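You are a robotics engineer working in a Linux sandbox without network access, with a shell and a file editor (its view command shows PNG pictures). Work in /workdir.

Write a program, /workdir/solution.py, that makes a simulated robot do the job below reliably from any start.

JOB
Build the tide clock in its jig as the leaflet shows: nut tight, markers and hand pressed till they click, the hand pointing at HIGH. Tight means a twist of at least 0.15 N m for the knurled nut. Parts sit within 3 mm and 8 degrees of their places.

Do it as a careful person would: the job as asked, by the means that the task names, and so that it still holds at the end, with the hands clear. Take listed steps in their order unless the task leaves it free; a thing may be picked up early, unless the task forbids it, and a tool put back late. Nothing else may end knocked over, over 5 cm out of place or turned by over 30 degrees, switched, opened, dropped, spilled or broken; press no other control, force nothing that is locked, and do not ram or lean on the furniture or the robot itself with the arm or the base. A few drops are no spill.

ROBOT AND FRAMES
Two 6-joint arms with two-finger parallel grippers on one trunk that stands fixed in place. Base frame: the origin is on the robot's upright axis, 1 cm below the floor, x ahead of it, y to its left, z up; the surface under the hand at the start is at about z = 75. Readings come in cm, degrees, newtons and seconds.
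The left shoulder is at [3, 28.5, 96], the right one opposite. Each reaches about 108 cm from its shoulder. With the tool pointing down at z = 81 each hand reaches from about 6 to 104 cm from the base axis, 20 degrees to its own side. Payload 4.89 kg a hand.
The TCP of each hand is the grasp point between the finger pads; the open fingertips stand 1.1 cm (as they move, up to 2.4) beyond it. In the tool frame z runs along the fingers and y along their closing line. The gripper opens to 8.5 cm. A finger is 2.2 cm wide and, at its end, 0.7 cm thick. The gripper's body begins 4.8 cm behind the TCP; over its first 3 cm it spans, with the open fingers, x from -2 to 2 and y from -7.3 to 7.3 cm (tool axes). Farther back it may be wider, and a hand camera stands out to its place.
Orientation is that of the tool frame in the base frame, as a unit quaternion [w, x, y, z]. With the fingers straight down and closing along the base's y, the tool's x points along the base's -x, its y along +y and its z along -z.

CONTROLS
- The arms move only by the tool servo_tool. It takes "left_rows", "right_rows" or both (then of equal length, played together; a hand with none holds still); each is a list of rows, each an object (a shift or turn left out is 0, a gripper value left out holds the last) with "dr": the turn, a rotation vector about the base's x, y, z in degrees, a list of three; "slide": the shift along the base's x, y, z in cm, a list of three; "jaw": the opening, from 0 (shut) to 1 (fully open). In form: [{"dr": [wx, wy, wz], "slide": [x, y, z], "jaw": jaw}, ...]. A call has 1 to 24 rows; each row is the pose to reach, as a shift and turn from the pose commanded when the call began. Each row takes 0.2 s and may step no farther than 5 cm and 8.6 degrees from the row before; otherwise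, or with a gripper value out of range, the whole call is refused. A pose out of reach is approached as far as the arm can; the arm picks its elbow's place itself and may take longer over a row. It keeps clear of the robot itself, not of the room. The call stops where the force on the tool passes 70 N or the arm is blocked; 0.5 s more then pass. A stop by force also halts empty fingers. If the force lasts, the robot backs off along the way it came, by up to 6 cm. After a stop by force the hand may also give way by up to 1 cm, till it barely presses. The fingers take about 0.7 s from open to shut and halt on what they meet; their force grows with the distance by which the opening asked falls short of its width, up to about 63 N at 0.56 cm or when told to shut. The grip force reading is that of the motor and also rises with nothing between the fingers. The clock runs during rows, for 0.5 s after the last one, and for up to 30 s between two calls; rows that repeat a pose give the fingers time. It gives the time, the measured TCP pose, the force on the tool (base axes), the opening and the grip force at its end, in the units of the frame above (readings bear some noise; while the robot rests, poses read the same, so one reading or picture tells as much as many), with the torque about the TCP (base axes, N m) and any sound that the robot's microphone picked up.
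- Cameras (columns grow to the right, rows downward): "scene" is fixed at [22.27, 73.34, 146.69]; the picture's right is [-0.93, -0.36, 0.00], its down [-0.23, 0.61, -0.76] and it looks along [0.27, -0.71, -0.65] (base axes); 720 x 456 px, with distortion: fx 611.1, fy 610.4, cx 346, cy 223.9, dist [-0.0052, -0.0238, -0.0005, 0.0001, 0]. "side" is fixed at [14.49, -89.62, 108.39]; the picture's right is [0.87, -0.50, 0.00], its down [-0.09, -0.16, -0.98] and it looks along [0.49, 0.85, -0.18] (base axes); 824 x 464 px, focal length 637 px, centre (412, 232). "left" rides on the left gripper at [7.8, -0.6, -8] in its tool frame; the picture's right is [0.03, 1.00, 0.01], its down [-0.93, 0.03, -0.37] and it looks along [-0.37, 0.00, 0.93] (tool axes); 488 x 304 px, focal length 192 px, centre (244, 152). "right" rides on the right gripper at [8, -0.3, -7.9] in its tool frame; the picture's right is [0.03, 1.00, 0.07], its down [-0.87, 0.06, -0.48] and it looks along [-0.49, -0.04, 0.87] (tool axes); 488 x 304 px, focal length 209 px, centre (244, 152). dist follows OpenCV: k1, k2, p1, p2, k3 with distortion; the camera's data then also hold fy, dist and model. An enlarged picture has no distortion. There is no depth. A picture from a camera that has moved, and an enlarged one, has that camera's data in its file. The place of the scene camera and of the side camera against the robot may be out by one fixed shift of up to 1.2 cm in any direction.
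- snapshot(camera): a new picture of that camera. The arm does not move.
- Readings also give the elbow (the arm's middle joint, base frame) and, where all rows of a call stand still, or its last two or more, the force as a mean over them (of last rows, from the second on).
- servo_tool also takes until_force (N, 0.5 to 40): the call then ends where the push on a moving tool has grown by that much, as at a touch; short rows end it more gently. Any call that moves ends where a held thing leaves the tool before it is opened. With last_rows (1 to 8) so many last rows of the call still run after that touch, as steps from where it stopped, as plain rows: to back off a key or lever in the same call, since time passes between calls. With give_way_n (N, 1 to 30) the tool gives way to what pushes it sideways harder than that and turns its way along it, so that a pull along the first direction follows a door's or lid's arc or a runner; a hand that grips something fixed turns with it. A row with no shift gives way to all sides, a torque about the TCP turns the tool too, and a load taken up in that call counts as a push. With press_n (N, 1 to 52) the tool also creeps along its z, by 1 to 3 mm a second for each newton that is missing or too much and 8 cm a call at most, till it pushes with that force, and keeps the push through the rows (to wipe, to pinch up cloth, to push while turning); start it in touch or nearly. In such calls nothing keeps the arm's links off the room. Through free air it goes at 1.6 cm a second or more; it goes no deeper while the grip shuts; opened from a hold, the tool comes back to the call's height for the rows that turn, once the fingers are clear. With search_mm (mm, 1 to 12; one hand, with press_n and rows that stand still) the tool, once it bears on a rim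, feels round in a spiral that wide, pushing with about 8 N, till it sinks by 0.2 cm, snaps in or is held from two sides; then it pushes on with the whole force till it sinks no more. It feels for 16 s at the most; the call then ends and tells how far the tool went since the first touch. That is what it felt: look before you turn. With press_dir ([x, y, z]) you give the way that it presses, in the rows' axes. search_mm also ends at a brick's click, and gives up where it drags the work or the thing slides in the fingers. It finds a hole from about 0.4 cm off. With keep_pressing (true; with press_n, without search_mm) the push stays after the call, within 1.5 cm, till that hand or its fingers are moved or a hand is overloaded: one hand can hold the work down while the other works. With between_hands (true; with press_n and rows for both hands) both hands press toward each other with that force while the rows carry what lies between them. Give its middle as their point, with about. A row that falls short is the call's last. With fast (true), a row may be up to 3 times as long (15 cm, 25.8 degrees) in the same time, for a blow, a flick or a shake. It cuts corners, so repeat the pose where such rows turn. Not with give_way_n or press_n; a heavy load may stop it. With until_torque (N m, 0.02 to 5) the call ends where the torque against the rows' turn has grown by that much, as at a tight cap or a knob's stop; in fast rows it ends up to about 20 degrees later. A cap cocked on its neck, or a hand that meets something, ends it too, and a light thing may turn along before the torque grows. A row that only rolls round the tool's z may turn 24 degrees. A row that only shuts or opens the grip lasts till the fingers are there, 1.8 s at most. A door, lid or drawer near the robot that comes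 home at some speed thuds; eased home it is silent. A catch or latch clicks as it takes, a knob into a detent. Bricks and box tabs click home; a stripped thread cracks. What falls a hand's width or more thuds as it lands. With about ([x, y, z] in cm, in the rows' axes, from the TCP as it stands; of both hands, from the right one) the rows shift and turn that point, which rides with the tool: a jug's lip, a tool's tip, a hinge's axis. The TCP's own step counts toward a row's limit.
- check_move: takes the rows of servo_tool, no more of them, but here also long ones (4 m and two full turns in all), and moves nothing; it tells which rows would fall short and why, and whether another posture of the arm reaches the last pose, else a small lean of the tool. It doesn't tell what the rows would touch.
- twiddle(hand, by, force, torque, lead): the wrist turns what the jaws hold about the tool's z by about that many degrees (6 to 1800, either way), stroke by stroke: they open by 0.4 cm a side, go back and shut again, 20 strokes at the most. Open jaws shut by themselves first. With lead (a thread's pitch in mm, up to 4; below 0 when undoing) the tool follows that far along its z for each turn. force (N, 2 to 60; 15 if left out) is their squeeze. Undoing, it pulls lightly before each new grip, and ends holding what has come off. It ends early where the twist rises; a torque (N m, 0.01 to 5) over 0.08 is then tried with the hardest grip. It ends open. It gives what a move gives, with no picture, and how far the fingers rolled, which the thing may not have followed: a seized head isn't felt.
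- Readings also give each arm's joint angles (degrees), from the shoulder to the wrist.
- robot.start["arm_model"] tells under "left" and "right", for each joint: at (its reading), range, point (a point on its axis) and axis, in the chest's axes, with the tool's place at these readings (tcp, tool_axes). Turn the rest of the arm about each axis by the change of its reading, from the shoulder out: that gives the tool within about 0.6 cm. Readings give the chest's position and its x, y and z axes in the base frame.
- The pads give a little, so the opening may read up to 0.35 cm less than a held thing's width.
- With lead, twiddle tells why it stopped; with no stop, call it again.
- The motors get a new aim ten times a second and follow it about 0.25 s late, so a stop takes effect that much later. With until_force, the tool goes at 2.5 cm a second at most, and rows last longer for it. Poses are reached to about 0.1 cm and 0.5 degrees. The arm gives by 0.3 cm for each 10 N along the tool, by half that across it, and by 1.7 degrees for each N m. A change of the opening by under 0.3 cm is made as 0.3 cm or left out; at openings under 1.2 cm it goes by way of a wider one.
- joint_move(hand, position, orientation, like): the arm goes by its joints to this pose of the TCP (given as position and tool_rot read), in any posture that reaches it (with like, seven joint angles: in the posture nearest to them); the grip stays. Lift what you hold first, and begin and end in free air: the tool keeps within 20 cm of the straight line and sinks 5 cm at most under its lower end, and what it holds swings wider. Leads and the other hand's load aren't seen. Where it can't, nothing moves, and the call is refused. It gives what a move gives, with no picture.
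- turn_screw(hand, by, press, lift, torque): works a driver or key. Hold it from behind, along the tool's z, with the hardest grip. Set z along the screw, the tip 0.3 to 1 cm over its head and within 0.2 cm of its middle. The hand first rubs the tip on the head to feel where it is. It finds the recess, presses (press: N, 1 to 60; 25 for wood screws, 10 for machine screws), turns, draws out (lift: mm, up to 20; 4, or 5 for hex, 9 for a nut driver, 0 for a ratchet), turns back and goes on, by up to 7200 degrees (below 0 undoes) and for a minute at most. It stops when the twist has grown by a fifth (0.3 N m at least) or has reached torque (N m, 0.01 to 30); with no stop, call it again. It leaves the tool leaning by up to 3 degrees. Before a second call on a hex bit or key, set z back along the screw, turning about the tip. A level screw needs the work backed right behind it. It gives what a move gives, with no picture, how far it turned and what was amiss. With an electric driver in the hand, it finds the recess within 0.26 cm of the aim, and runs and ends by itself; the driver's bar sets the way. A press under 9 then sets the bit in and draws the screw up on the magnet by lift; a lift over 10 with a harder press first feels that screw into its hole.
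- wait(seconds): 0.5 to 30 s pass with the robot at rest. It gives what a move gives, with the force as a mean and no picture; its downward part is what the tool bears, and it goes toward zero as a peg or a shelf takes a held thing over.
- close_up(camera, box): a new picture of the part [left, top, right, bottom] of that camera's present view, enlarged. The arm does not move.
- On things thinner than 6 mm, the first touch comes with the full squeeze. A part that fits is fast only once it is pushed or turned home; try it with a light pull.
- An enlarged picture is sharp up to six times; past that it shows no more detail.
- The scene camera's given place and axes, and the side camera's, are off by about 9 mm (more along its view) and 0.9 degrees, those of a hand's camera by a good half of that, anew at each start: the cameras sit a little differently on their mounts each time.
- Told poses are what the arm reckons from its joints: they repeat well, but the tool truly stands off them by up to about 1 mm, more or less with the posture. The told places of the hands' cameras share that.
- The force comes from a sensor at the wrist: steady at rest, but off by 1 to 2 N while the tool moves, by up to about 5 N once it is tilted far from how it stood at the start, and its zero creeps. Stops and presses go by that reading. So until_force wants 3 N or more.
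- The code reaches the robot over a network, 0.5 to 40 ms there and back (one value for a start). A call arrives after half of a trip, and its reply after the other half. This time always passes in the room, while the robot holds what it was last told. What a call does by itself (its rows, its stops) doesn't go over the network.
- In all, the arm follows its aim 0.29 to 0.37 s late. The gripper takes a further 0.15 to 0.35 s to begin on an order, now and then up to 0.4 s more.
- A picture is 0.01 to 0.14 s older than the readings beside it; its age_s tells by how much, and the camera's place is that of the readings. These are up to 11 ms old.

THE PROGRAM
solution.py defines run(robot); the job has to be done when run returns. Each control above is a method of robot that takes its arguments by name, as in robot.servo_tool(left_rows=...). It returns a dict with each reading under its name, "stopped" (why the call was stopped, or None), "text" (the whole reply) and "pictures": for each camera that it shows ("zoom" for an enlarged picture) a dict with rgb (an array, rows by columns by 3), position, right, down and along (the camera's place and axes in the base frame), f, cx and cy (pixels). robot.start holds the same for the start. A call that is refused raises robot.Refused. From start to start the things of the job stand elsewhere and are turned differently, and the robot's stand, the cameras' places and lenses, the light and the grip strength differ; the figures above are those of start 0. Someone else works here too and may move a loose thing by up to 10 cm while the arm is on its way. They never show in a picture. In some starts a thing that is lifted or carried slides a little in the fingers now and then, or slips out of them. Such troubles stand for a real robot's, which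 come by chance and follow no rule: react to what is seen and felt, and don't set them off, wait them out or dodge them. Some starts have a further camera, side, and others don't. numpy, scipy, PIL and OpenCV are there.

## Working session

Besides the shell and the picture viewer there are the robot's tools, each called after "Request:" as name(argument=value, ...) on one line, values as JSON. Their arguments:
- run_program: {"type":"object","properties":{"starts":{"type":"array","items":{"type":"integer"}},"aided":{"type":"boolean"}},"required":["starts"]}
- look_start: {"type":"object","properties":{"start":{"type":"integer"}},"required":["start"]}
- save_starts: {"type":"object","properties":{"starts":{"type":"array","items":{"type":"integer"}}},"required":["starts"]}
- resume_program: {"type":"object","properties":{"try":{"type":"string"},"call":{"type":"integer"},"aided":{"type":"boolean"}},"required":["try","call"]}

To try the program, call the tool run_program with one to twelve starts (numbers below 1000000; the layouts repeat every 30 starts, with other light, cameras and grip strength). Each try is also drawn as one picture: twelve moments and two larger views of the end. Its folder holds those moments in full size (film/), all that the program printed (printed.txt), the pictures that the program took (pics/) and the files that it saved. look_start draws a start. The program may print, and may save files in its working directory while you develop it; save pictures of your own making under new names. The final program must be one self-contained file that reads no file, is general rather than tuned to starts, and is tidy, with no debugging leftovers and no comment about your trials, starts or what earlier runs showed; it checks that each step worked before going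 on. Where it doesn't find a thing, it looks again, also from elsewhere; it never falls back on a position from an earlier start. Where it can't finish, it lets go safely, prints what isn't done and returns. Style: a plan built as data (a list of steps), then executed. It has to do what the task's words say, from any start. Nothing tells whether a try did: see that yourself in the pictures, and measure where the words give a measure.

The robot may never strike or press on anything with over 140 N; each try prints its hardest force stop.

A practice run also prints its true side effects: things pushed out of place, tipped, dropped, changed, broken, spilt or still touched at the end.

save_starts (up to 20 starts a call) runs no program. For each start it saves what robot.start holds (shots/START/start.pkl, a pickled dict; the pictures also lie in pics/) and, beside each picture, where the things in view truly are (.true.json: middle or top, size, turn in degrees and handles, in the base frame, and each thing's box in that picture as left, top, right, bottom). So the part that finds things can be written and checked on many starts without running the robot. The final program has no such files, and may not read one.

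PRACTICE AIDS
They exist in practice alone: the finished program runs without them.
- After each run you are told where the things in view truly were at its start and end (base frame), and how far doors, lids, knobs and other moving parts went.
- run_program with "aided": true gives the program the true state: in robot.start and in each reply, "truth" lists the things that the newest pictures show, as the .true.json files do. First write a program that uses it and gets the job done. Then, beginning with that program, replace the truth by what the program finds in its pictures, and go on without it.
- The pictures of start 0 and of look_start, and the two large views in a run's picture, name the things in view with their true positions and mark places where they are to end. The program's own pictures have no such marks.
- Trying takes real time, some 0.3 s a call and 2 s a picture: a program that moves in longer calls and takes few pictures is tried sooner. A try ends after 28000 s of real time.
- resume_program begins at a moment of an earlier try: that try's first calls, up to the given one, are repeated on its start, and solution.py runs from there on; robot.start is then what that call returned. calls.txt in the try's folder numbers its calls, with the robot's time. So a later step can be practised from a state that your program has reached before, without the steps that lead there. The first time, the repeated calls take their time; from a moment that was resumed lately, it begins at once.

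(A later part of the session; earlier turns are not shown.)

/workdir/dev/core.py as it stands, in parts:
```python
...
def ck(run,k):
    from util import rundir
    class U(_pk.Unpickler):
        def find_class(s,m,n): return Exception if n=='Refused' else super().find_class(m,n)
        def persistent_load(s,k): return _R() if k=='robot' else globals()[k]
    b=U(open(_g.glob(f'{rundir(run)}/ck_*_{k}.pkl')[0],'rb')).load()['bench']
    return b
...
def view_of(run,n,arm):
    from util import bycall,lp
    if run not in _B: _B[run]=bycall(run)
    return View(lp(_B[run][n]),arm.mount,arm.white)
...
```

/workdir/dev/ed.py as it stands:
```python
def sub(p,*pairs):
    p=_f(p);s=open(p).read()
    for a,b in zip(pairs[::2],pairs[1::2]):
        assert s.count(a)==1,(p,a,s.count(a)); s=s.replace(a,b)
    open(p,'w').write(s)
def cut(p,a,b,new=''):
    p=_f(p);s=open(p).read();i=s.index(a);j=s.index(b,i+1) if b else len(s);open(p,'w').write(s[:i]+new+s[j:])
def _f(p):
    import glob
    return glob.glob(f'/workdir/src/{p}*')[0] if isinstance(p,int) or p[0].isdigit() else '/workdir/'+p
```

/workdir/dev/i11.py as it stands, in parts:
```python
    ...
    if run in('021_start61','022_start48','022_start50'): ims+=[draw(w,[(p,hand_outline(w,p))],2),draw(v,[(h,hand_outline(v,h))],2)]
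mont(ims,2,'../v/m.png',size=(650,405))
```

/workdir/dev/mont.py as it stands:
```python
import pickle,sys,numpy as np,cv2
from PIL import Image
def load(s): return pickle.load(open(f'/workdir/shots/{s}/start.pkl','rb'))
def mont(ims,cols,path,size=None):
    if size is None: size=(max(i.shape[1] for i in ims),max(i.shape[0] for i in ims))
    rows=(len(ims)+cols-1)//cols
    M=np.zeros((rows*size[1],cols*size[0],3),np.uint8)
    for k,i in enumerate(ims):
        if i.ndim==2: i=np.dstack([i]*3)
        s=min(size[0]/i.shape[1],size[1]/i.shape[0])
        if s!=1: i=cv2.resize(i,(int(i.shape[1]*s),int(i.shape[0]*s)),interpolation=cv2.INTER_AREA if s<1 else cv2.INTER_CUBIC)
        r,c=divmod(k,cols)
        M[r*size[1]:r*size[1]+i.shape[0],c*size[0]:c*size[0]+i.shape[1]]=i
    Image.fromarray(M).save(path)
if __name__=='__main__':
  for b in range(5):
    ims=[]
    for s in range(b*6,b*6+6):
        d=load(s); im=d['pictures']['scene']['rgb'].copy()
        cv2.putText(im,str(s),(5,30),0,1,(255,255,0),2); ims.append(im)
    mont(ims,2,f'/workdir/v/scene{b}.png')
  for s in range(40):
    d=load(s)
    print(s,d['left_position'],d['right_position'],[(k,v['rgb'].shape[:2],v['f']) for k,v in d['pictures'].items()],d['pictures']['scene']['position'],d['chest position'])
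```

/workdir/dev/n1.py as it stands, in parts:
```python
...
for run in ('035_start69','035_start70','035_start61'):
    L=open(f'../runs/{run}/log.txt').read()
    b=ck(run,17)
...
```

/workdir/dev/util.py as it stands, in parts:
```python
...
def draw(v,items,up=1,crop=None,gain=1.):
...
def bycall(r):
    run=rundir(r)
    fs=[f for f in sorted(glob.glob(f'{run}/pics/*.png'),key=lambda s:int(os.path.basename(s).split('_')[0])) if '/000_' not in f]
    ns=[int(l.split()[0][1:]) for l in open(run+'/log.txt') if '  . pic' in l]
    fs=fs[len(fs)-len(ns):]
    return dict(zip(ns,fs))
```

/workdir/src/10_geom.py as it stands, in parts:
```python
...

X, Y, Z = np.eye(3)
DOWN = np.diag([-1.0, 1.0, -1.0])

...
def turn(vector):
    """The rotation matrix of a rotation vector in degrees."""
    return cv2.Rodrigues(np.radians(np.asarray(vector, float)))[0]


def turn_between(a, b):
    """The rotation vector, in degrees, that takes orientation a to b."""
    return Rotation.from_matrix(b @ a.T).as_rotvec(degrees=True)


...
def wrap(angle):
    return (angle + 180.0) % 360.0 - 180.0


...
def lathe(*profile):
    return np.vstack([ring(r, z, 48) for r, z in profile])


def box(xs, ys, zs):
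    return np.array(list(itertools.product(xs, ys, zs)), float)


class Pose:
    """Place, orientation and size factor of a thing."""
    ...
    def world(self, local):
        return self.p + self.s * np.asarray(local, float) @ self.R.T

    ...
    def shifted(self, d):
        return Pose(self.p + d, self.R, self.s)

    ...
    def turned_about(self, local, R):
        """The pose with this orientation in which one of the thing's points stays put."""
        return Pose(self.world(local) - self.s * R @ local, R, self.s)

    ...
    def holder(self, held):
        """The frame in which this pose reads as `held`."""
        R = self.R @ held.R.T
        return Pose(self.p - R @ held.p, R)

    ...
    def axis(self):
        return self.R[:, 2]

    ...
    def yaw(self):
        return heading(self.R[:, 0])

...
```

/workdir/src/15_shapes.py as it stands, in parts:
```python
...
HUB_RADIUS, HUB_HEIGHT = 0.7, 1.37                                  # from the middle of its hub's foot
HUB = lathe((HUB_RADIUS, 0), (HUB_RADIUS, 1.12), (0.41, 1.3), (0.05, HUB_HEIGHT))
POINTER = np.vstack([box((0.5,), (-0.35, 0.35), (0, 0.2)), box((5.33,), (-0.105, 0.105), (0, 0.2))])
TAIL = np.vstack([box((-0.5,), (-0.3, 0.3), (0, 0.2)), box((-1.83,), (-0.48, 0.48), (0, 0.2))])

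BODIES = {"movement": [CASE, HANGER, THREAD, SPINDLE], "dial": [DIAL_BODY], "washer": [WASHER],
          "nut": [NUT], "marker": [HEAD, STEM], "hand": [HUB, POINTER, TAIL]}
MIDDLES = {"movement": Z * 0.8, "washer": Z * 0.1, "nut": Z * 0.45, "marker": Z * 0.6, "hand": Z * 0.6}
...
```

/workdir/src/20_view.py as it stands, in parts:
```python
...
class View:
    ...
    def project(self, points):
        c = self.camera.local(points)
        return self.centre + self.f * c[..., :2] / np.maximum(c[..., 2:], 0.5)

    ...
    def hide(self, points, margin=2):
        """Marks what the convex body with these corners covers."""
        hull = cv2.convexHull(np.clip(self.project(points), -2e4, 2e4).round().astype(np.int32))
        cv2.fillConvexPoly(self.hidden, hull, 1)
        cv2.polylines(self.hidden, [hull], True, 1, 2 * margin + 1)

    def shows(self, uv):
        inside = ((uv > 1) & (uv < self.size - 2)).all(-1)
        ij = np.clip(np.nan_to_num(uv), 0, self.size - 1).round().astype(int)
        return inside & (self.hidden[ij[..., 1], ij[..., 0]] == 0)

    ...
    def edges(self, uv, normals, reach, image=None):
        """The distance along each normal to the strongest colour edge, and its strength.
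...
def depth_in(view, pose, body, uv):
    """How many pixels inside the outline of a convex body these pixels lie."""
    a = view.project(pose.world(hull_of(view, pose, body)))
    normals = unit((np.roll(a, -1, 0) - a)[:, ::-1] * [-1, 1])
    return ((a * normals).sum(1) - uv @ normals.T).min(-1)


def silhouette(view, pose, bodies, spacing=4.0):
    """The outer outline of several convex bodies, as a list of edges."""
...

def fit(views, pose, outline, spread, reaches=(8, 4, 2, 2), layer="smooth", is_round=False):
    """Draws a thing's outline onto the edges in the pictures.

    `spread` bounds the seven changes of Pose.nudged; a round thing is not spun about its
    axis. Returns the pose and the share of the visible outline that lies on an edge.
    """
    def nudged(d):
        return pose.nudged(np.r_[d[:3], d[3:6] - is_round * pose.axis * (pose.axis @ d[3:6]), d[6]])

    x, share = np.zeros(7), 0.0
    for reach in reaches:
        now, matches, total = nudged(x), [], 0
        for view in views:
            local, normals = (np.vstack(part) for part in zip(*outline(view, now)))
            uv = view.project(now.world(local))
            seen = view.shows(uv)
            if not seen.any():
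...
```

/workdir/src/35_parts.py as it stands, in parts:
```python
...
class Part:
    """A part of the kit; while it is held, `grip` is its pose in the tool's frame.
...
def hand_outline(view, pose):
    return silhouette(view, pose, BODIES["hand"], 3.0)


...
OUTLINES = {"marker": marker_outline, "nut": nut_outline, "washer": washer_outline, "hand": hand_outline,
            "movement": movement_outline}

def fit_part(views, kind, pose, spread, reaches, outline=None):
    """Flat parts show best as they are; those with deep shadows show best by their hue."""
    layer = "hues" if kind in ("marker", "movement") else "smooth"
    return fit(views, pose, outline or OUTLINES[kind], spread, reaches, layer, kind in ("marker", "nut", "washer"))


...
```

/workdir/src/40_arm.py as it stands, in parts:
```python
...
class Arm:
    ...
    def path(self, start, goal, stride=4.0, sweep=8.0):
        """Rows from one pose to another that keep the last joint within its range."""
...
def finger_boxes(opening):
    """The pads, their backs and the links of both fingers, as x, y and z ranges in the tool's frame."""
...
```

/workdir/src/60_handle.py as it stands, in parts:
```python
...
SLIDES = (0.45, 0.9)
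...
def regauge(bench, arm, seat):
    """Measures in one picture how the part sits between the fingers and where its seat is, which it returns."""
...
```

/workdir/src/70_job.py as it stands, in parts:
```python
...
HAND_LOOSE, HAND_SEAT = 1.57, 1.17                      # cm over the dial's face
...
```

View /workdir/v/m.png

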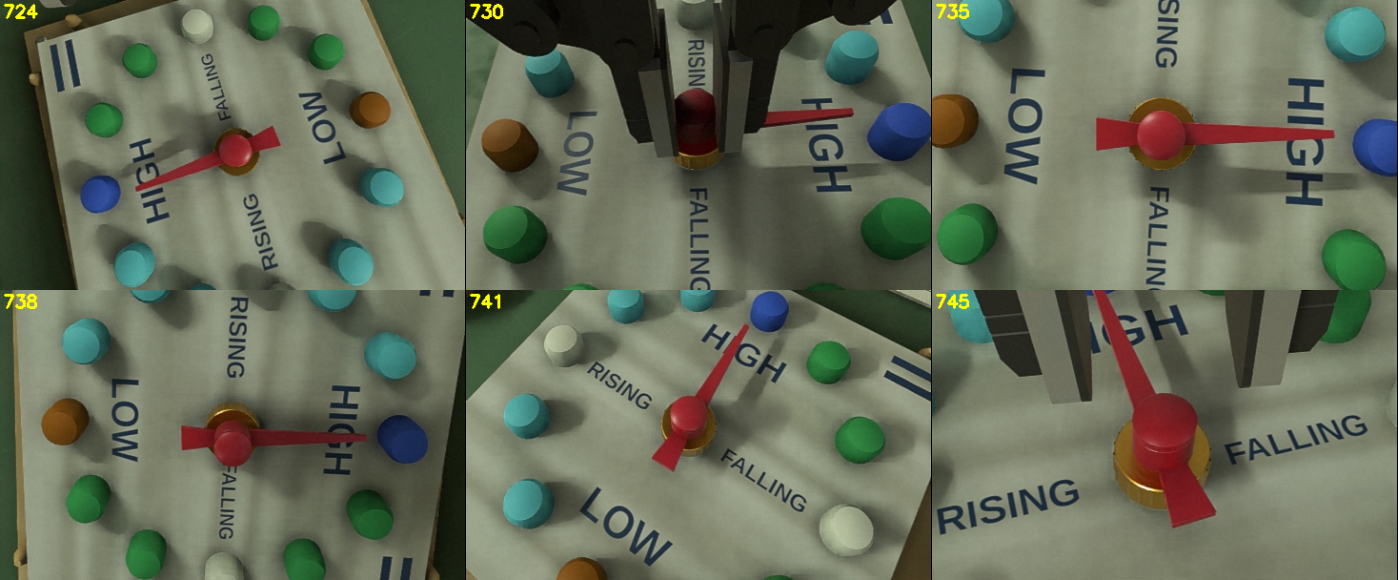

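```bash
cd /workdir/dev && python - <<'E'
from ed import *
sub(20,'''def fit(views, pose, outline, spread, reaches=(8, 4, 2, 2), layer="smooth", is_round=False):
    """Draws a thing's outline onto the edges in the pictures.

    `spread` bounds the seven changes of Pose.nudged; a round thing is not spun about its
    axis. Returns the pose and the share of the visible outline that lies on an edge.
    """
    def nudged(d):
        return pose.nudged(np.r_[d[:3], d[3:6] - is_round * pose.axis * (pose.axis @ d[3:6]), d[6]])
''','''def fit(views, pose, outline, spread, reaches=(8, 4, 2, 2), layer="smooth", is_round=False, axes=UPRIGHT):
    """Draws a thing's outline onto the edges in the pictures.

    `spread` bounds the seven changes of Pose.nudged, its shifts along the given axes; a round thing is not
    spun about its own axis. Returns the pose and the share of the visible outline that lies on an edge.
    """
    def nudged(d):
        return pose.nudged(np.r_[axes @ d[:3], d[3:6] - is_round * pose.axis * (pose.axis @ d[3:6]), d[6]])
''')
sub(10,'''X, Y, Z = np.eye(3)
''','''X, Y, Z = UPRIGHT = np.eye(3)
''')
sub(35,'''def fit_part(views, kind, pose, spread, reaches, outline=None):
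    """Flat parts show best as they are; those with deep shadows show best by their hue."""
    layer = "hues" if kind in ("marker", "movement") else "smooth"
    return fit(views, pose, outline or OUTLINES[kind], spread, reaches, layer, kind in ("marker", "nut", "washer"))
''','''def fit_part(views, kind, pose, spread, reaches, outline=None, axes=UPRIGHT):
    """Flat parts show best as they are; those with deep shadows show best by their hue."""
    layer, is_round = "hues" if kind in ("marker", "movement") else "smooth", kind in ("marker", "nut", "washer")
    return fit(views, pose, outline or OUTLINES[kind], spread, reaches, layer, is_round, axes)
''')
E
cat > rg.py <<'E'
from core import *
from util import *
import re
def cases(name,pat='0[23]*'):
    for d in sorted(glob.glob(f'../runs/{pat}')):
        run=os.path.basename(d)
        if not os.path.exists(d+'/log.txt') or int(run[:3])<21: continue
        L=open(d+'/log.txt').read();ST=[(int(a),int(k)) for a,k in re.findall(r'#(\d+) CHECKPOINT (\d+)',L)]
        for m in re.finditer(r'#(\d+) bring (%s) <\[(.*?)\].*\n(?:.*\n){1,3}?#(\d+) regauge.*'%name,L):
            n=int(m[4]);ks=[k for a,k in ST if a<n]
            if not ks: continue
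            k=ks[-1]
            try: b=ck(run,k+1)
            except IndexError: b=ck(run,k)
            arm=getattr(b,re.findall(r'take %s <.*?> (left|right)'%name,L[:m.start()])[-1])
            if not arm.calibrated: continue
            b.dial=arm.dial or b.dial
            try: v=view_of(run,n,arm)
            except KeyError: continue
            T=v.told.holder(arm.bracket);w=float(re.findall(r'gripped ([\d.]+)',L[:m.start()])[-1])
            for part in finger_boxes(w): v.hide(T.world(box(*part)),int(0.03*v.f/12)+1)
            p=np.array(m[3].split(),float)
            seat=b.seat(Z*HAND_LOOSE)
            pose=seat.shifted(T.p-p)
            f=re.findall(r'felt \[.*?\] \[(.*?)\] (\S+) \S+ \[(.*?)\]',re.split(r'hand <|SETBACK|bring',L[m.end():])[0])
            yield run,n,v,T,Part('hand',pose),f,'SLIDE' in L[max(0,m.start()-2500):m.start()].split('STEP')[-1]
E
cat > n2.py <<'E'
from rg import *
hub=lambda v,p: silhouette(v,p,BODIES['hand'],2.0)[:1]
def sh(view,part,T,mode):
    fits=[]
    for slide in (0,*SLIDES):
        guess=part.pose.shifted(-slide*Z)
        if mode==0: pose,share=fit_part([view],'hand',guess,(.2,.2,.2,0,0,5,.2),(8,4,2,2))
        if mode==1: pose,share=fit_part([view],'hand',guess,(.2,.01,.2,0,0,5,.2),(8,4,2,2),None,T.R)
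        if mode==2: pose,share=fit_part([view],'hand',guess,(.2,.01,.2,0,0,0,.03),(8,4,2,2),hub,T.R)
        doubt = 0.2 * (slide > 0) + 0.1 * slide + norm(pose.p - guess.p) + 2 * abs(pose.s / guess.s - 1)
        fits.append((share-doubt,pose,share))
    return max(fits,key=lambda f:f[0])[1:]
np.set_printoptions(precision=2)
ims=[]
for run,n,v,T,part,f,sl in cases('hand'):
    o=f'{run[1:3]}.{run[9:]} {n} {"S" if sl else ""} a{wrap(part.pose.yaw-T.yaw):.0f} p{180-T.tilt:.0f}'
    for mode in range(3):
        p,s=sh(v,part,T,mode);o+=f' |{(p.world(MIDDLES["hand"])-part.middle)@T.R} {p.s/part.pose.s:.2f} {s:.2f}'
    o+=f' n{len(f)} {np.array(f[-1][0].split(),float)@T.R[:,:2]} {f[-1][1]} F{f[-1][2].split()[-1]}' if f else ''
    print(re.sub(' +',' ',o).replace('0.','.'))
    ims.append(draw(v,[(p,hand_outline(v,p))],2)[60:500,250:750])
mont(ims[-24:],6,'../v/m.png',size=(250,220))
E
python n2.py
```

```text
21.37 643 a180 p0 |[.08 .01 .04] 1.01 .92 |[.11 . . ] 1.01 .92 |[-.07 . .09] .96 1.00 n1 [. .] -.119 F1.1
21.38 681 a105 p0 |[ .14 -. .14] .96 .96 |[ .14 -. .14] .96 .96 |[.08 . .22] .97 1.00 n1 [-.04 -.01] .011 F6.6
21.39 642 a90 p0 |[-.02 -.01 .45] .97 .99 |[-.02 -. .45] .97 .99 |[-.05 -. .49] .98 1.00 n1 [. .] .076 F5.8
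21.40 649 a179 p0 |[ .21 -.01 .14] 1.01 .92 |[ .17 -. .19] 1.02 .92 |[ .03 -. .21] .96 1.00 n1 [. .] -.272 F-.2
21.61 646 a-165 p0 |[.07 .03 .03] 1.03 .93 |[ .16 .01 -.07] 1.01 .89 |[-.02 . .05] .98 .94 n1 [. .] -.123 F2.
21.65 644 a-180 p0 |[.2 .03 .15] 1.01 .92 |[.24 .02 .09] 1.01 .92 |[.08 .01 .19] .96 1.00 n1 [. .] .128 F6.9
21.66 633 a165 p0 |[.15 .04 .15] .94 .77 |[.2 .01 .04] .92 .78 |[.1 . .18] .96 .90 n1 [. .] -.030 F5.1
22.41 722 a-120 p0 |[ .09 -.13 .06] 1.00 .82 |[ .1 -.01 .03] .93 .93 |[ .02 -.01 .13] .95 1.00 n1 [. .] .079 F6.9
22.42 705 a15 p0 |[ .11 -.03 .12] .97 .93 |[ .06 -.01 .18] .98 .94 |[-.09 -. .44] .99 1.00 n1 [-.12 .07] .153 F9.
22.45 760 a-90 p0 |[ .02 -.02 .03] .98 .98 |[ .07 -. -.04] .97 .98 |[ .04 -.01 -. ] .98 1.00 n1 [-.13 -.02] -.185 F-.2
22.46 630 a-105 p0 |[.1 .02 .12] .95 .98 |[.15 . .07] .95 1.00 |[.05 . .17] .96 1.00 n1 [-.04 -.08] -.025 F3.9
22.47 744 a-60 p7 |[ .07 -.06 .06] .99 .98 |[ .07 -.01 .08] .98 .99 |[ .04 -.01 .09] .99 1.00 n5 [-.13 -.18] -.126 F2.7
22.48 642 a45 p0 |[-.19 . .31] 1.00 1.00 |[-.19 -. .32] 1.00 1.00 |[-.01 . .09] .98 1.00 n1 [-.12 .06] -.113 F3.8
22.49 615 a135 p0 |[.09 .1 .53] 1.01 .80 |[.01 . .55] .95 .79 |[-.04 . .62] .97 1.00 n5 [.26 .17] .110 F6.7
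22.50 671 a150 p0 |[.2 .09 .15] 1.00 .74 |[.14 . .22] 1.03 .69 |[.04 . .23] .96 1.00 n1 [.01 .05] -.005 F6.1
24.41 652 a-120 p0 |[-.04 -.14 -.05] 1.02 .83 |[-.03 -.01 -.12] .95 .92 |[-.09 -.01 -.03] .97 1.00 n1 [ .04 -.04] -.218 F.3
25.43 672 a-135 p2 |[-.02 -.15 -.02] 1.03 .86 |[-.03 -. .07] 1.06 .71 |[-.18 -.01 .12] .98 .93 n1 [. .] -.261 F-1.
25.44 652 a-135 p0 |[ .03 -.03 .02] 1.02 .82 |[ .04 -. .02] 1.02 .79 |[-.01 .01 .02] .98 .89 n1 [-. -.06] -.211 F-.2
25.51 656 a60 p0 |[-.05 -.04 -.02] .97 1.00 |[-.11 -. .04] .98 .99 |[-.14 -.01 .07] .99 1.00 n1 [. .] -.187 F.7
25.52 609 a-165 p15 |[ .07 -.07 .02] 1.03 .89 |[ .27 -.02 -.25] 1.02 .76 |[ .01 -.01 -.04] .99 .95 n1 [. .] -.226 F-.1
25.53 644 a105 p0 |[ .02 -.01 .05] .96 .93 |[-. -. .08] .97 1.00 |[-.03 -. .11] .97 1.00 n1 [. .] -.281 F1.8
25.54 632 a-150 p0 |[ .02 -.08 -. ] 1.03 .78 |[ .01 -. .02] 1.05 .72 |[-.11 -. .05] .97 1.00 n1 [. .] -.190 F-.4
25.55 641 a-120 p15 |[ .03 -.1 .01] 1.02 .84 |[-.04 -. .06] .98 .86 |[-.07 -.01 .11] .98 1.00 n1 [. .] -.211 F1.2
25.58 814 a180 p0 |[ .07 -. .03] 1.03 .95 |[ .06 -. .04] 1.03 .95 |[-.06 -. .07] .98 1.00 n1 [.05 .01] -.285 F-.3
25.59 692 a-120 p0 |[ .08 -.1 .05] 1.01 .83 |[-.01 . .08] .99 .90 |[-.03 . .1 ] .99 1.00 n1 [-.03 -.14] -.245 F-.3
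28.57 636 a-90 p0 |[-.02 -.01 . ] .98 .99 |[-.01 -. -.01] .98 .99 |[-.03 -. .02] .98 1.00 n1 [. .] -.251 F.3
29.60 622 a105 p0 |[.07 .11 .07] 1.00 .82 |[ .09 -. .02] .96 .92 |[ .04 -. .08] .97 1.00 n1 [. .] -.276 F.3
29.62 661 a-105 p0 |[-.04 .02 -.01] .97 .93 |[ .01 . -.08] .96 .95 |[-.02 .01 -.04] .97 1.00 n1 [. .] -.201 F-.8
29.63 679 a45 p1 |[-.03 . -. ] .97 1.00 |[-.02 . -.02] .97 1.00 |[-.07 -. .05] .98 1.00 n1 [. .] -.172 F1.4
29.64 650 a0 p3 |[-.13 .04 -.1 ] 1.00 .92 |[-.25 .02 .05] 1.01 .95 |[-.11 . .06] .99 .93 n1 [-.04 -. ] -.116 F1.9
29.67 902 a135 p0 |[.1 .14 .07] 1.01 .78 |[-.01 . .14] .96 .75 |[-.07 .01 .24] .97 1.00 n1 [. .] -.129 F2.1
29.68 646 a121 p0 |[.05 .17 .02] 1.01 .87 |[ .07 .01 -.07] .93 .80 |[-. .01 .04] .95 .84 n1 [-.02 .05] -.147 F2.8
29.69 621 a90 p0 |[-.13 -.03 -.1 ] .98 1.00 |[-.2 -.01 -.02] .99 1.00 |[-.23 -.01 . ] .99 1.00 n1 [. .] -.208 F-.2
29.70 639 a-180 p0 |[ . -.02 -.03] 1.04 .94 |[-.08 -.01 .08] 1.05 .94 |[-.15 -. .04] .99 1.00 n1 [. .] -.219 F-.5
29.86 655 a-120 p0 |[-.01 -.12 -.02] 1.02 .81 |[-.08 -.01 . ] .98 .91 |[-.09 -. .01] .99 1.00 n1 [ .01 -.03] -.244 F.3
29.87 670 a-90 p0 |[.07 .02 .09] .96 .95 |[.04 . .12] .96 .95 |[-.02 . .19] .96 1.00 n1 [. .] -.168 F2.1
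33.64 835 S a-105 p0 |[-.03 .03 -. ] .97 .90 |[-.08 .01 .05] .98 .92 |[-.1 .01 .09] .98 1.00 n1 [. .] -.225 F2.2
33.67 1101 S a90 p0 |[.18 .04 .17] .95 .97 |[.1 .01 .28] .96 .97 |[.04 .01 .36] .97 1.00 n1 [.03 .03] -.019 F3.6
35.61 934 a150 p0 |[.09 .14 .04] 1.02 .84 |[ .14 .01 -.03] 1.04 .70 |[-.03 .01 .04] .97 .92 n1 [. .] -.277 F.
35.69 846 S a100 p30 |[-.05 .13 -.05] .98 .82 |[-.06 -. -.03] .96 .90 |[-.11 -. .01] .98 .87 n1 [. .] -.204 F-.1
35.70 888 S a-120 p2 |[ .08 -.05 .51] 1.03 .87 |[.07 . .48] .99 .87 |[.06 . .49] .98 .97 n4 [ .22 -.01] .010 F4.3
36.71 612 a-120 p0 |[ .02 -.08 .01] 1.02 .87 |[ . . -.01] .98 .87 |[-.02 . .02] .98 1.00 n1 [ . -.04] -.238 F.2
36.72 681 a-15 p0 |[-.04 -. -.03] .99 .93 |[-.04 . -.03] .99 .92 |[-.03 . .08] .98 .93 n1 [-.05 -.02] -.107 F2.5
36.73 718 a-120 p0 |[-.06 -.12 -.05] 1.02 .83 |[-.1 -. -.02] .97 .84 |[-.13 -. .03] .99 1.00 n1 [. .] -.222 F.8
36.74 656 a-135 p0 |[ .03 -.09 .01] 1.02 .85 |[ .08 -. . ] 1.04 .69 |[-.05 -. .06] .98 1.00 n1 [. .] -.176 F-.1
36.75 742 a-75 p0 |[-.09 . -.05] .98 1.00 |[-.1 . -.05] .98 1.00 |[-.12 . -.02] .99 1.00 n1 [. .] -.226 F.1
36.76 600 a-150 p0 |[ .13 -.04 .07] 1.03 .82 |[ .13 -. .08] 1.03 .79 |[.04 . .11] .98 1.00 n1 [. .] -.233 F-.1
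36.77 709 a-60 p0 |[-.03 -.05 -.01] .98 1.00 |[ .04 -.01 -.1 ] .97 .99 |[ .01 -.01 -.06] .98 .97 n1 [. .] -.280 F-.3
36.78 649 a45 p0 |[-.01 -.21 .46] .96 .81 |[-.07 . -.02] 1.01 .30 |[-.05 . -.04] 1.01 1.00 n1 [. .] -.228 F.6
36.78 698 a-96 p38 |[-. -.15 -.01] .99 .87 |[-.03 . .01] 1.00 .92 |[-.04 . .03] .99 .97 n4 [ .22 -.18] .139 F8.3
36.78 751 a-165 p0 |[ . .05 -.01] 1.03 .88 |[-.06 .01 .1 ] 1.02 .88 |[-.14 . .07] .97 .90 n6 [ .22 -.13] -.212 F.9
36.78 843 a-165 p0 |[.08 . .04] 1.03 .89 |[.08 . .04] 1.03 .89 |[-.02 . .07] .99 .81 n1 [-.01 -.14] -.275 F2.2
36.78 909 a-165 p0 |[.09 .01 .06] 1.02 .89 |[.08 . .08] 1.02 .89 |[-.02 . .11] .98 .94 n4 [.22 .08] -.201 F-1.2
36.78 994 a-165 p0 |[.09 .01 .05] 1.02 .90 |[.07 . .08] 1.02 .90 |[-.02 . .11] .98 .94 n4 [.21 .07] .100 F7.4
36.78 1077 a-165 p0 |[.07 . .04] 1.03 .90 |[.07 . .04] 1.03 .90 |[-.03 . .08] .98 .88 n5 [ .17 -.07] .042 F8.5
36.79 666 a135 p0 |[ .01 .1 -.02] 1.02 .82 |[ .08 . -.04] 1.04 .67 |[-.07 . .04] .98 1.00 n1 [. .] -.239 F.1
36.80 727 a150 p0 |[.05 .03 .02] 1.03 .82 |[.06 . . ] 1.03 .75 |[-.07 -. .06] .98 1.00 n1 [. .] -.217 F.3
36.81 667 a45 p0 |[-.02 -.04 . ] .98 1.00 |[-.14 -. .13] .99 1.00 |[-.12 -. .12] .99 1.00 n1 [. .] -.213 F.9
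36.82 696 a-165 p15 |[-. -.09 -.04] 1.05 .86 |[ . -.01 -.18] 1.08 .65 |[-.14 -. -.07] .98 .89 n1 [. .] -.285 F-.5
```

View /workdir/v/m.png

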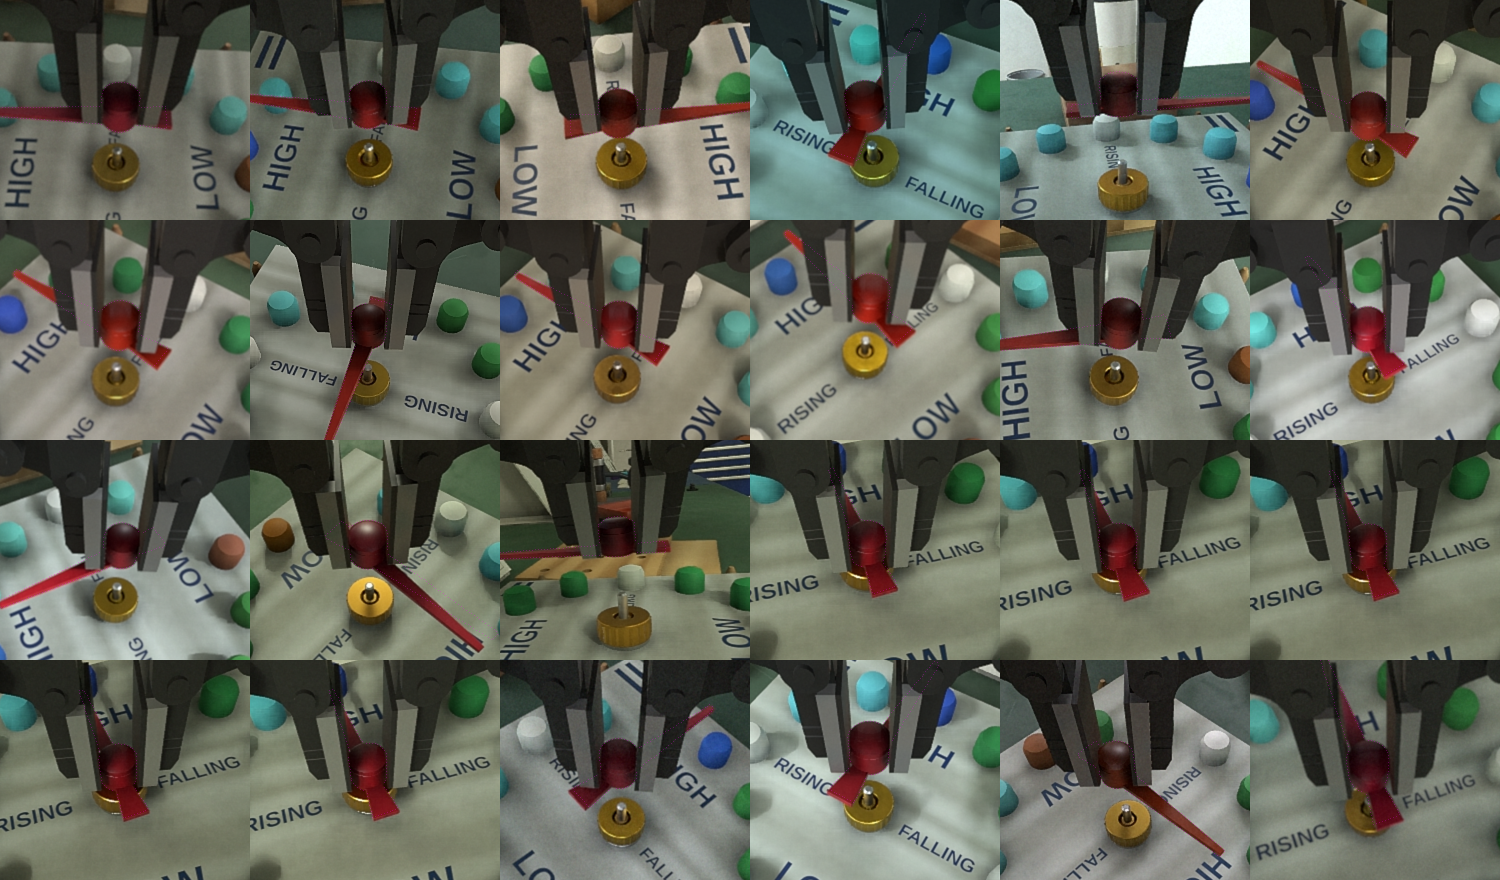

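```bash
cd /workdir/dev && cat > n3.py <<'E'
from rg import *
from scipy.sparse import lil_matrix
def bodies(q):
    R,h1,r2,h2,H,pw,pl,pt,th,tw,tl,te=q
    return [lathe((R,0),(R,h1),(r2,h2),(0.05,H)),np.vstack([box((0.5,),(-pw,pw),(0,th)),box((pl,),(-pt,pt),(0,th))]),np.vstack([box((-0.5,),(-tw,tw),(0,th)),box((-tl,),(-te,te),(0,th))])]
q0=np.array([.7,1.12,.41,1.3,1.37,.35,5.33,.105,.2,.3,1.83,.48]);q=q0.copy()
C=[]
for run,n,v,T,part,f,sl in cases('hand','03[56]*'):
    if run=='036_start78' or sl: continue
    p,s=fit_part([v],'hand',part.pose,(.2,.01,.2,0,0,5,0),(8,4,2,2),None,T.R);C.append([[v],p,np.array([.1,.1,.1,1,1,5])])
for d in sorted(glob.glob('../runs/029*')+glob.glob('../runs/036*')):
    run=os.path.basename(d);L=open(d+'/log.txt').read();B=bycall(run)
    m=re.search(r'#(\d+) made out hand <\[(.*?)\] yaw(\S+) tilt0.0',L)
    if not m or run=='036_start78': continue
    b=ck(run,17);n=int(m[1]);ns=sorted(k for k in B if k<=n)[-2:]
    arm=getattr(b,re.search(r'#%d +\. pic (\w+)'%n,L)[1])
    C.append([[view_of(run,k,arm) for k in ns],Pose(np.array(m[2].split(),float),turn(Z*float(m[3])),b.scale),np.array([.3,.3,.3,1,1,5])])
print(len(C))
for reach in (5,3,2):
    bs=bodies(q);A=np.zeros((13,13));g=np.zeros(13);tot=[]
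    for c in C:
        vs,p,sp=c;M=[]
        for v in vs:
            for i,(loc,nr) in enumerate(silhouette(v,p,bs,2.0)):
                uv=v.project(p.world(loc));ok=v.shows(uv)
                if not ok.any(): continue
                off,st=v.edges(uv[ok],nr[ok],reach);M.append((v,i,(uv[ok]+off[:,None]*nr[ok])[st>6]))
        def res(x):
            P=p.nudged(np.r_[x[:6],0]);b_=bodies(q+x[6:18])
            return np.concatenate([depth_in(v,P,b_[i],to) for v,i,to in M if len(to)])+x[18]
        x=np.zeros(19)
        for it in range(3):
            r=res(x);J=np.stack([(res(x+1e-3*e)-r)*1e3 for e in np.eye(19)],1);w=1/(1+(r/(reach/2))**2)
            H=J.T@(J*w[:,None]);G=J.T@(w*r);H[:6,:6]+=np.diag(1/sp**2)
            x[:6]-=np.linalg.solve(H[:6,:6],G[:6])
        K=H[6:,:6]@np.linalg.inv(H[:6,:6]);A+=H[6:,6:]-K@H[:6,6:];g+=G[6:]-K@G[:6];c[1]=p.nudged(np.r_[x[:6],0]);tot.append(np.abs(r).mean())
    d=np.linalg.solve(A+np.diag(np.r_[np.full(12,1/.03**2),1e8]),g);q=q-d[:12];print(q,np.mean(tot))
E
python n3.py
```

```text
32Traceback (most recent call last):
  File "/workdir/dev/n3.py", line 33, in <module>
    r=res(x);J=np.stack([(res(x+1e-3*e)-r)*1e3 for e in np.eye(19)],1);w=1/(1+(r/(reach/2))**2)
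  File "/workdir/dev/n3.py", line 30, in res
    return np.concatenate([depth_in(v,P,b_[i],to) for v,i,to in M if len(to)])+x[18]
           ~~~~~~~~~~~~~~^^^^^^^^^^^^^^^^^^^^^^^^^^^^^^^^^^^^^^^^^^^^^^^^^^^^^
ValueError: need at least one array to concatenate
```

```bash
cd /workdir/dev && sed -i 's/^        def res(x):/        if sum(len(m[2]) for m in M)<30: continue\n        def res(x):/' n3.py && python n3.py
```

```text
32
[0.693 1.072 0.41  1.3   1.37  0.348 5.251 0.11  0.148 0.301 1.971 0.488] 0.4939034969687173
[0.695 1.057 0.41  1.3   1.37  0.349 5.207 0.115 0.132 0.3   1.991 0.494] 0.25677778284523206
[0.696 1.053 0.41  1.3   1.37  0.348 5.195 0.116 0.13  0.3   1.993 0.494] 0.20740544289801643
```

```bash
cd /workdir/dev && python - <<'E'
from ed import *
sub(15,'(HUB_RADIUS, 1.12), (0.41, 1.3)','(HUB_RADIUS, 1.05), (0.41, 1.3)',
'''POINTER = np.vstack([box((0.5,), (-0.35, 0.35), (0, 0.2)), box((5.33,), (-0.105, 0.105), (0, 0.2))])
TAIL = np.vstack([box((-0.5,), (-0.3, 0.3), (0, 0.2)), box((-1.83,), (-0.48, 0.48), (0, 0.2))])''',
'''POINTER = np.vstack([box((0.5,), (-0.35, 0.35), (0, 0.13)), box((5.2,), (-0.115, 0.115), (0, 0.13))])
TAIL = np.vstack([box((-0.5,), (-0.3, 0.3), (0, 0.13)), box((-2.0,), (-0.5, 0.5), (0, 0.13))])''')
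sub(20,'''    `spread` bounds the seven changes of Pose.nudged, its shifts along the given axes; a round thing is not
    spun about its own axis. Returns the pose and the share of the visible outline that lies on an edge.
    """
    def nudged(d):
        return pose.nudged(np.r_[axes @ d[:3], d[3:6] - is_round * pose.axis * (pose.axis @ d[3:6]), d[6]])
''','''    `spread` bounds the seven changes of Pose.nudged, in the given axes; a round thing is not spun
    about its own axis. Returns the pose and the share of the visible outline that lies on an edge.
    """
    def nudged(d):
        angle = axes @ d[3:6]
        return pose.nudged(np.r_[axes @ d[:3], angle - is_round * pose.axis * (pose.axis @ angle), d[6]])
''')
E
cat > n2.py <<'E'
from rg import *
hub=lambda v,p: silhouette(v,p,BODIES['hand'],2.0)[:1]
def sh(view,part,T,mode):
    fits=[]
    for slide in (0,*SLIDES):
        guess=part.pose.shifted(-slide*Z)
        if mode==0: pose,share=fit_part([view],'hand',guess,(.2,.2,.2,0,0,5,.2),(8,4,2,2))
        if mode==2: pose,share=fit_part([view],'hand',guess,(.2,.01,.2,0,0,0,.03),(8,4,2,2),hub,T.R)
        doubt = 0.2 * (slide > 0) + 0.1 * slide + norm(pose.p - guess.p) + 2 * abs(pose.s / guess.s - 1)
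        fits.append((share-doubt,pose,share))
    return max(fits,key=lambda f:f[0])[1:]
np.set_printoptions(precision=2)
for run,n,v,T,part,f,sl in cases('hand','0[23][2-9]*'):
    if run=='036_start78' and n>700: continue
    o=f'{run[1:3]}.{run[9:]} {"S" if sl else ""} a{wrap(part.pose.yaw-T.yaw):.0f} p{180-T.tilt:.0f}'
    for mode in (0,2):
        p,s=sh(v,part,T,mode);o+=f' |{(p.world(MIDDLES["hand"])-part.middle)@T.R} {p.s/part.pose.s:.2f} {s:.2f}'
        if mode==0:o+=f' y{wrap(p.yaw-part.pose.yaw):.1f}'
    p2,s=max((fit_part([v],'hand',p.turned_about(MIDDLES['hand'],turn(t*T.R[:,1])@p.R),(.1,.01,.1,0,5,3,.02),(12,8,4,2,2),None,T.R) for t in (0,-12,12)),key=lambda f:f[1])
    o+=f' |{(p2.world(MIDDLES["hand"])-part.middle)@T.R} {p2.s/part.pose.s:.2f} {s:.2f} {(turn_between(part.pose.R,p2.R)@T.R).round(0)[1:]}'
    L=open(f'../runs/{run}/log.txt').read();e=[y for k,y in re.findall(r'#(\d+) hand <.*yaw(\S+)',L) if int(k)>n]
    o+=f' n{len(f)} e{e[:1]}' if f else ''
    print(re.sub(' +',' ',o).replace(' 0.',' .').replace('-0.','-.'))
E
python n2.py
```

```text
22.41 a-120 p0 |[ .05 -.03 .06] .97 .98 y-.7 |[ .04 -.01 .06] .97 1.00 |[ .08 -.02 .05] .98 1.00 [-7. -2.] n1 e['-.2']
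22.42 a15 p0 |[ .17 -.06 .15] .98 1.00 y-.1 |[ .11 -. .17] .99 .92 |[ .09 -.02 .21] .99 .98 [ 1. -.] n1 e['0.3']
22.45 a-90 p0 |[ .01 -.02 . ] 1.01 1.00 y-.1 |[ .06 -.01 -.07] 1.00 1.00 |[ .09 -.01 -.08] 1.00 1.00 [-2. -.] n1 e['-.3']
22.46 a-105 p0 |[0.09 .01 .09] .98 1.00 y0.8 |[0.06 . .12] .98 1.00 |[0.09 . .11] .98 1.00 [-3. -2.] n1 e['-.7']
22.47 a-60 p7 |[ .07 -.05 .04] 1.01 .99 y-.4 |[ .06 -.01 .03] 1.01 .97 |[ .03 -.01 .06] 1.00 1.00 [ 6. -1.] n5 e['2.1']
22.48 a45 p0 |[0.01 .02 .02] .99 .96 y-3.8 |[0.02 . .02] 1.00 1.00 |[0.01 .01 .03] 1.00 1.00 [-1. 4.] n1 e['2.5']
22.49 a135 p0 |[0.04 .02 .5 ] .98 1.00 y-.0 |[-.01 . .55] .98 1.00 |[-.01 .01 .55] .99 1.00 [-2. 1.] n5 e['0.6']
22.50 a150 p0 |[0.12 .02 .1 ] .98 .98 y-.5 |[0.05 . .17] .97 .96 |[0.07 . .16] .98 1.00 [-2. 1.] n1 e['-1.0']
24.41 a-120 p0 |[-.09 -.04 -.06] .99 1.00 y0.2 |[-.06 -.01 -.1 ] .98 1.00 |[-.03 -.02 -.13] .98 1.00 [-1. -1.] n1 e['-.5']
25.43 a-135 p2 |[-.06 -.05 -.05] 1.00 .98 y0.6 |[-.14 -.01 .04] 1.00 .96 |[-.14 -.01 .07] 1.01 .98 [-9. -3.] n1 e['0.1']
25.44 a-135 p0 |[-.02 .07 -.02] 1.00 1.00 y-.2 |[ .02 .01 -.05] 1.00 .96 |[ .01 .02 -.05] .99 .97 [2. 2.] n1 e['1.2']
25.51 a60 p0 |[-.06 -.03 -.05] 1.00 .99 y-.4 |[-.12 -.01 . ] 1.01 1.00 |[-.13 -.01 .02] 1.01 1.00 [2. 1.] n1 e['0.9']
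25.52 a-165 p15 |[-.02 -.06 -.02] 1.00 .97 y-.3 |[ .03 -.01 -.1 ] 1.00 .95 |[ .07 -.02 -.12] 1.01 1.00 [-8. -1.] n1 e['-.8']
25.53 a105 p0 |[ .02 -.02 .02] .99 1.00 y-.4 |[-.01 -. .06] .99 1.00 |[-.02 -. .07] .99 1.00 [-1. 1.] n1 e['0.5']
25.54 a-150 p0 |[-.05 -.03 -.04] 1.00 .97 y0.7 |[-.09 -. -.01] .99 1.00 |[-.06 -.01 -.02] 1.00 .97 [-3. -2.] n1 e['-.3']
25.55 a-120 p15 |[-.01 -.02 . ] .99 .98 y-.0 |[-.06 -.01 .06] 1.00 1.00 |[-.05 -.01 .07] 1.01 1.00 [-4. -1.] n1 e['0.1']
25.58 a180 p0 |[-.02 -. -.01] 1.00 1.00 y0.0 |[-.04 -. .01] .99 1.00 |[-.03 -. -. ] 1.00 1.00 [-2. .] n1 e['-.1']
25.59 a-120 p0 |[0.01 .04 . ] 1.01 1.00 y-.2 |[-. . .03] 1.01 1.00 |[-.02 .02 .06] 1.01 1.00 [-1. -.] n1 e['-.7']
28.57 a-90 p0 |[-.02 -. -.03] 1.01 1.00 y0.1 |[-.01 -. -.05] 1.00 1.00 |[ .01 -. -.06] 1.00 1.00 [-3. -.] n1 e['-.2']
29.60 a105 p0 |[ .04 -.03 .04] .99 1.00 y-.5 |[ .06 -. .02] .99 1.00 |[ .09 -.01 -. ] .99 1.00 [-2. 1.] n1 e['0.3']
29.62 a-105 p0 |[-.05 .03 -.04] 1.00 1.00 y0.7 |[-. .01 -.1 ] .99 1.00 |[ .01 .01 -.11] .99 1.00 [-1. -1.] n1 e['1.6']
29.63 a45 p1 |[-.04 . -.03] 1.00 1.00 y0.1 |[-.05 -. -.02] 1.00 1.00 |[-.06 -. -.01] 1.00 1.00 [1. .] n1 e['0.3']
29.64 a0 p3 |[-.06 .04 -.05] 1.00 .97 y-.1 |[-.1 . . ] 1.00 .92 |[-.11 .02 .03] 1.00 .99 [-1. .] n1 e['-1.1']
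29.67 a135 p0 |[0.04 .05 .05] .98 1.00 y-.1 |[-.05 .01 .16] .99 1.00 |[-.04 .01 .17] 1.00 1.00 [-3. 1.] n1 e['-.2']
29.68 a121 p0 |[0. .08 .01] .98 1.00 y-.4 |[ .02 .01 -.02] .97 .84 |[ .08 .03 -.1 ] .98 .94 [-2. 1.] n1 e['0.2']
29.69 a90 p0 |[-.14 -.03 -.13] 1.01 1.00 y0.2 |[-.2 -.01 -.07] 1.01 1.00 |[-.18 -.01 -.07] 1.02 1.00 [-2. -.] n1 e['-.1']
29.70 a-180 p0 |[-.08 -.02 -.07] 1.01 1.00 y-.1 |[-.13 -. -.02] 1.01 1.00 |[-.13 -.01 -.01] 1.01 1.00 [-2. .] n1 e['-.5']
29.86 a-120 p0 |[-.06 -.02 -.05] 1.00 .99 y0.1 |[-.07 -. -.06] 1.01 1.00 |[-.07 -.01 -.05] 1.01 .99 [1. .] n1 e['-.1']
29.87 a-90 p0 |[0.06 .02 .06] .99 1.00 y-.1 |[0. . .12] .99 1.00 |[0.02 .01 .12] .99 1.00 [-3. -.] n1 e['-.3']
33.64 S a-105 p0 |[-.04 .03 -.03] 1.00 1.00 y0.2 |[-.08 . .01] 1.00 .97 |[-.08 .01 .03] 1.00 1.00 [-2. -1.] n1 e['-.1']
33.67 S a90 p0 |[0.17 .03 .14] .98 1.00 y0.2 |[-.09 .01 .5 ] 1.00 1.00 |[-.08 .01 .48] 1.01 1.00 [-1. -.] n1 e['1.7']
35.61 a150 p0 |[-. .07 -.01] 1.00 1.00 y-.8 |[-.01 .01 -.03] .99 1.00 |[ .03 .02 -.04] 1.00 1.00 [-9. 4.] n1 e['0.5']
35.69 S a100 p30 |[-.03 -.02 -.02] 1.01 .64 y-1.2 |[-.11 -. .02] .98 .77 |[-.08 -.02 -.07] .99 .90 [-7. 4.] n1 e['8.0']
35.70 S a-120 p2 |[0.03 .04 .48] 1.00 .97 y-1.8 |[ .22 -. .24] .98 1.00 |[0.23 .01 .24] .98 .97 [-3. 1.] n4 e['3.0']
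36.71 a-120 p0 |[-.03 .03 -.02] 1.00 1.00 y0.2 |[-. . -.04] 1.00 1.00 |[ .02 .01 -.09] .99 1.00 [3. 1.] n1 e['-.3']
36.72 a-15 p0 |[0.01 .03 .01] 1.00 1.00 y0.0 |[-.01 . .02] .99 1.00 |[0. .01 .01] 1.00 .98 [1. .] n1 e['0.0']
36.73 a-120 p0 |[-.1 -.01 -.06] 1.00 1.00 y0.5 |[-.11 -. -.04] 1.00 1.00 |[-.11 -. -.02] 1.01 1.00 [-5. -2.] n1 e['-1.1']
36.74 a-135 p0 |[-.02 .01 -.01] 1.00 1.00 y-.5 |[-.02 -. -.01] 1.00 1.00 |[-.02 . -.01] 1.00 1.00 [-1. .] n1 e['1.6']
36.75 a-75 p0 |[-.1 .01 -.08] 1.01 1.00 y-.0 |[-.1 . -.1] 1.01 1.00 |[-.09 .01 -.08] 1.02 1.00 [-4. 1.] n1 e['-1.4']
36.76 a-150 p0 |[0.06 .01 .04] 1.00 1.00 y-.7 |[0.06 . .05] 1.00 1.00 |[0.06 . .05] .99 1.00 [-1. 1.] n1 e['0.9']
36.77 a-60 p0 |[-.04 -.05 -.04] 1.01 1.00 y0.2 |[ .02 -.01 -.13] 1.00 .97 |[ .03 -.01 -.13] .99 1.00 [ 3. -1.] n1 e['-.5']
36.78 a45 p0 |[-.03 -.25 .43] .98 .82 y-6.4 |[-.02 . -.12] 1.03 1.00 |[-.05 .02 -.06] 1.03 .99 [-4. 6.] n1 e['-20.0']
36.78 a-96 p38 |[-.01 .01 -.01] 1.00 .82 y0.9 |[-.03 . .01] 1.00 .96 |[-.02 .01 -.04] .99 .95 [-6. -2.] n4 e['2.7']
36.79 a135 p0 |[-.05 . -.03] 1.00 1.00 y-.4 |[-.05 . -.03] 1.00 1.00 |[-.04 . -.04] 1.00 1.00 [-1. 1.] n1 e['-1.0']
36.80 a150 p0 |[-.03 -.01 -.02] 1.00 1.00 y-.2 |[-.05 -. -.01] 1.00 .96 |[-.05 -.01 -. ] 1.00 1.00 [-1. .] n1 e['-.2']
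36.81 a45 p0 |[-.03 -.04 -.03] 1.01 1.00 y-.1 |[-.1 -. .05] 1.01 1.00 |[-.12 -.01 .07] 1.02 1.00 [-1. -.] n1 e['0.6']
36.82 a-165 p15 |[-.09 -.07 -.08] 1.01 .97 y0.4 |[-.12 -. -.12] 1.00 .89 |[-.04 -.02 -.16] 1.03 .96 [-9. -2.] n1 e['-1.5']
```

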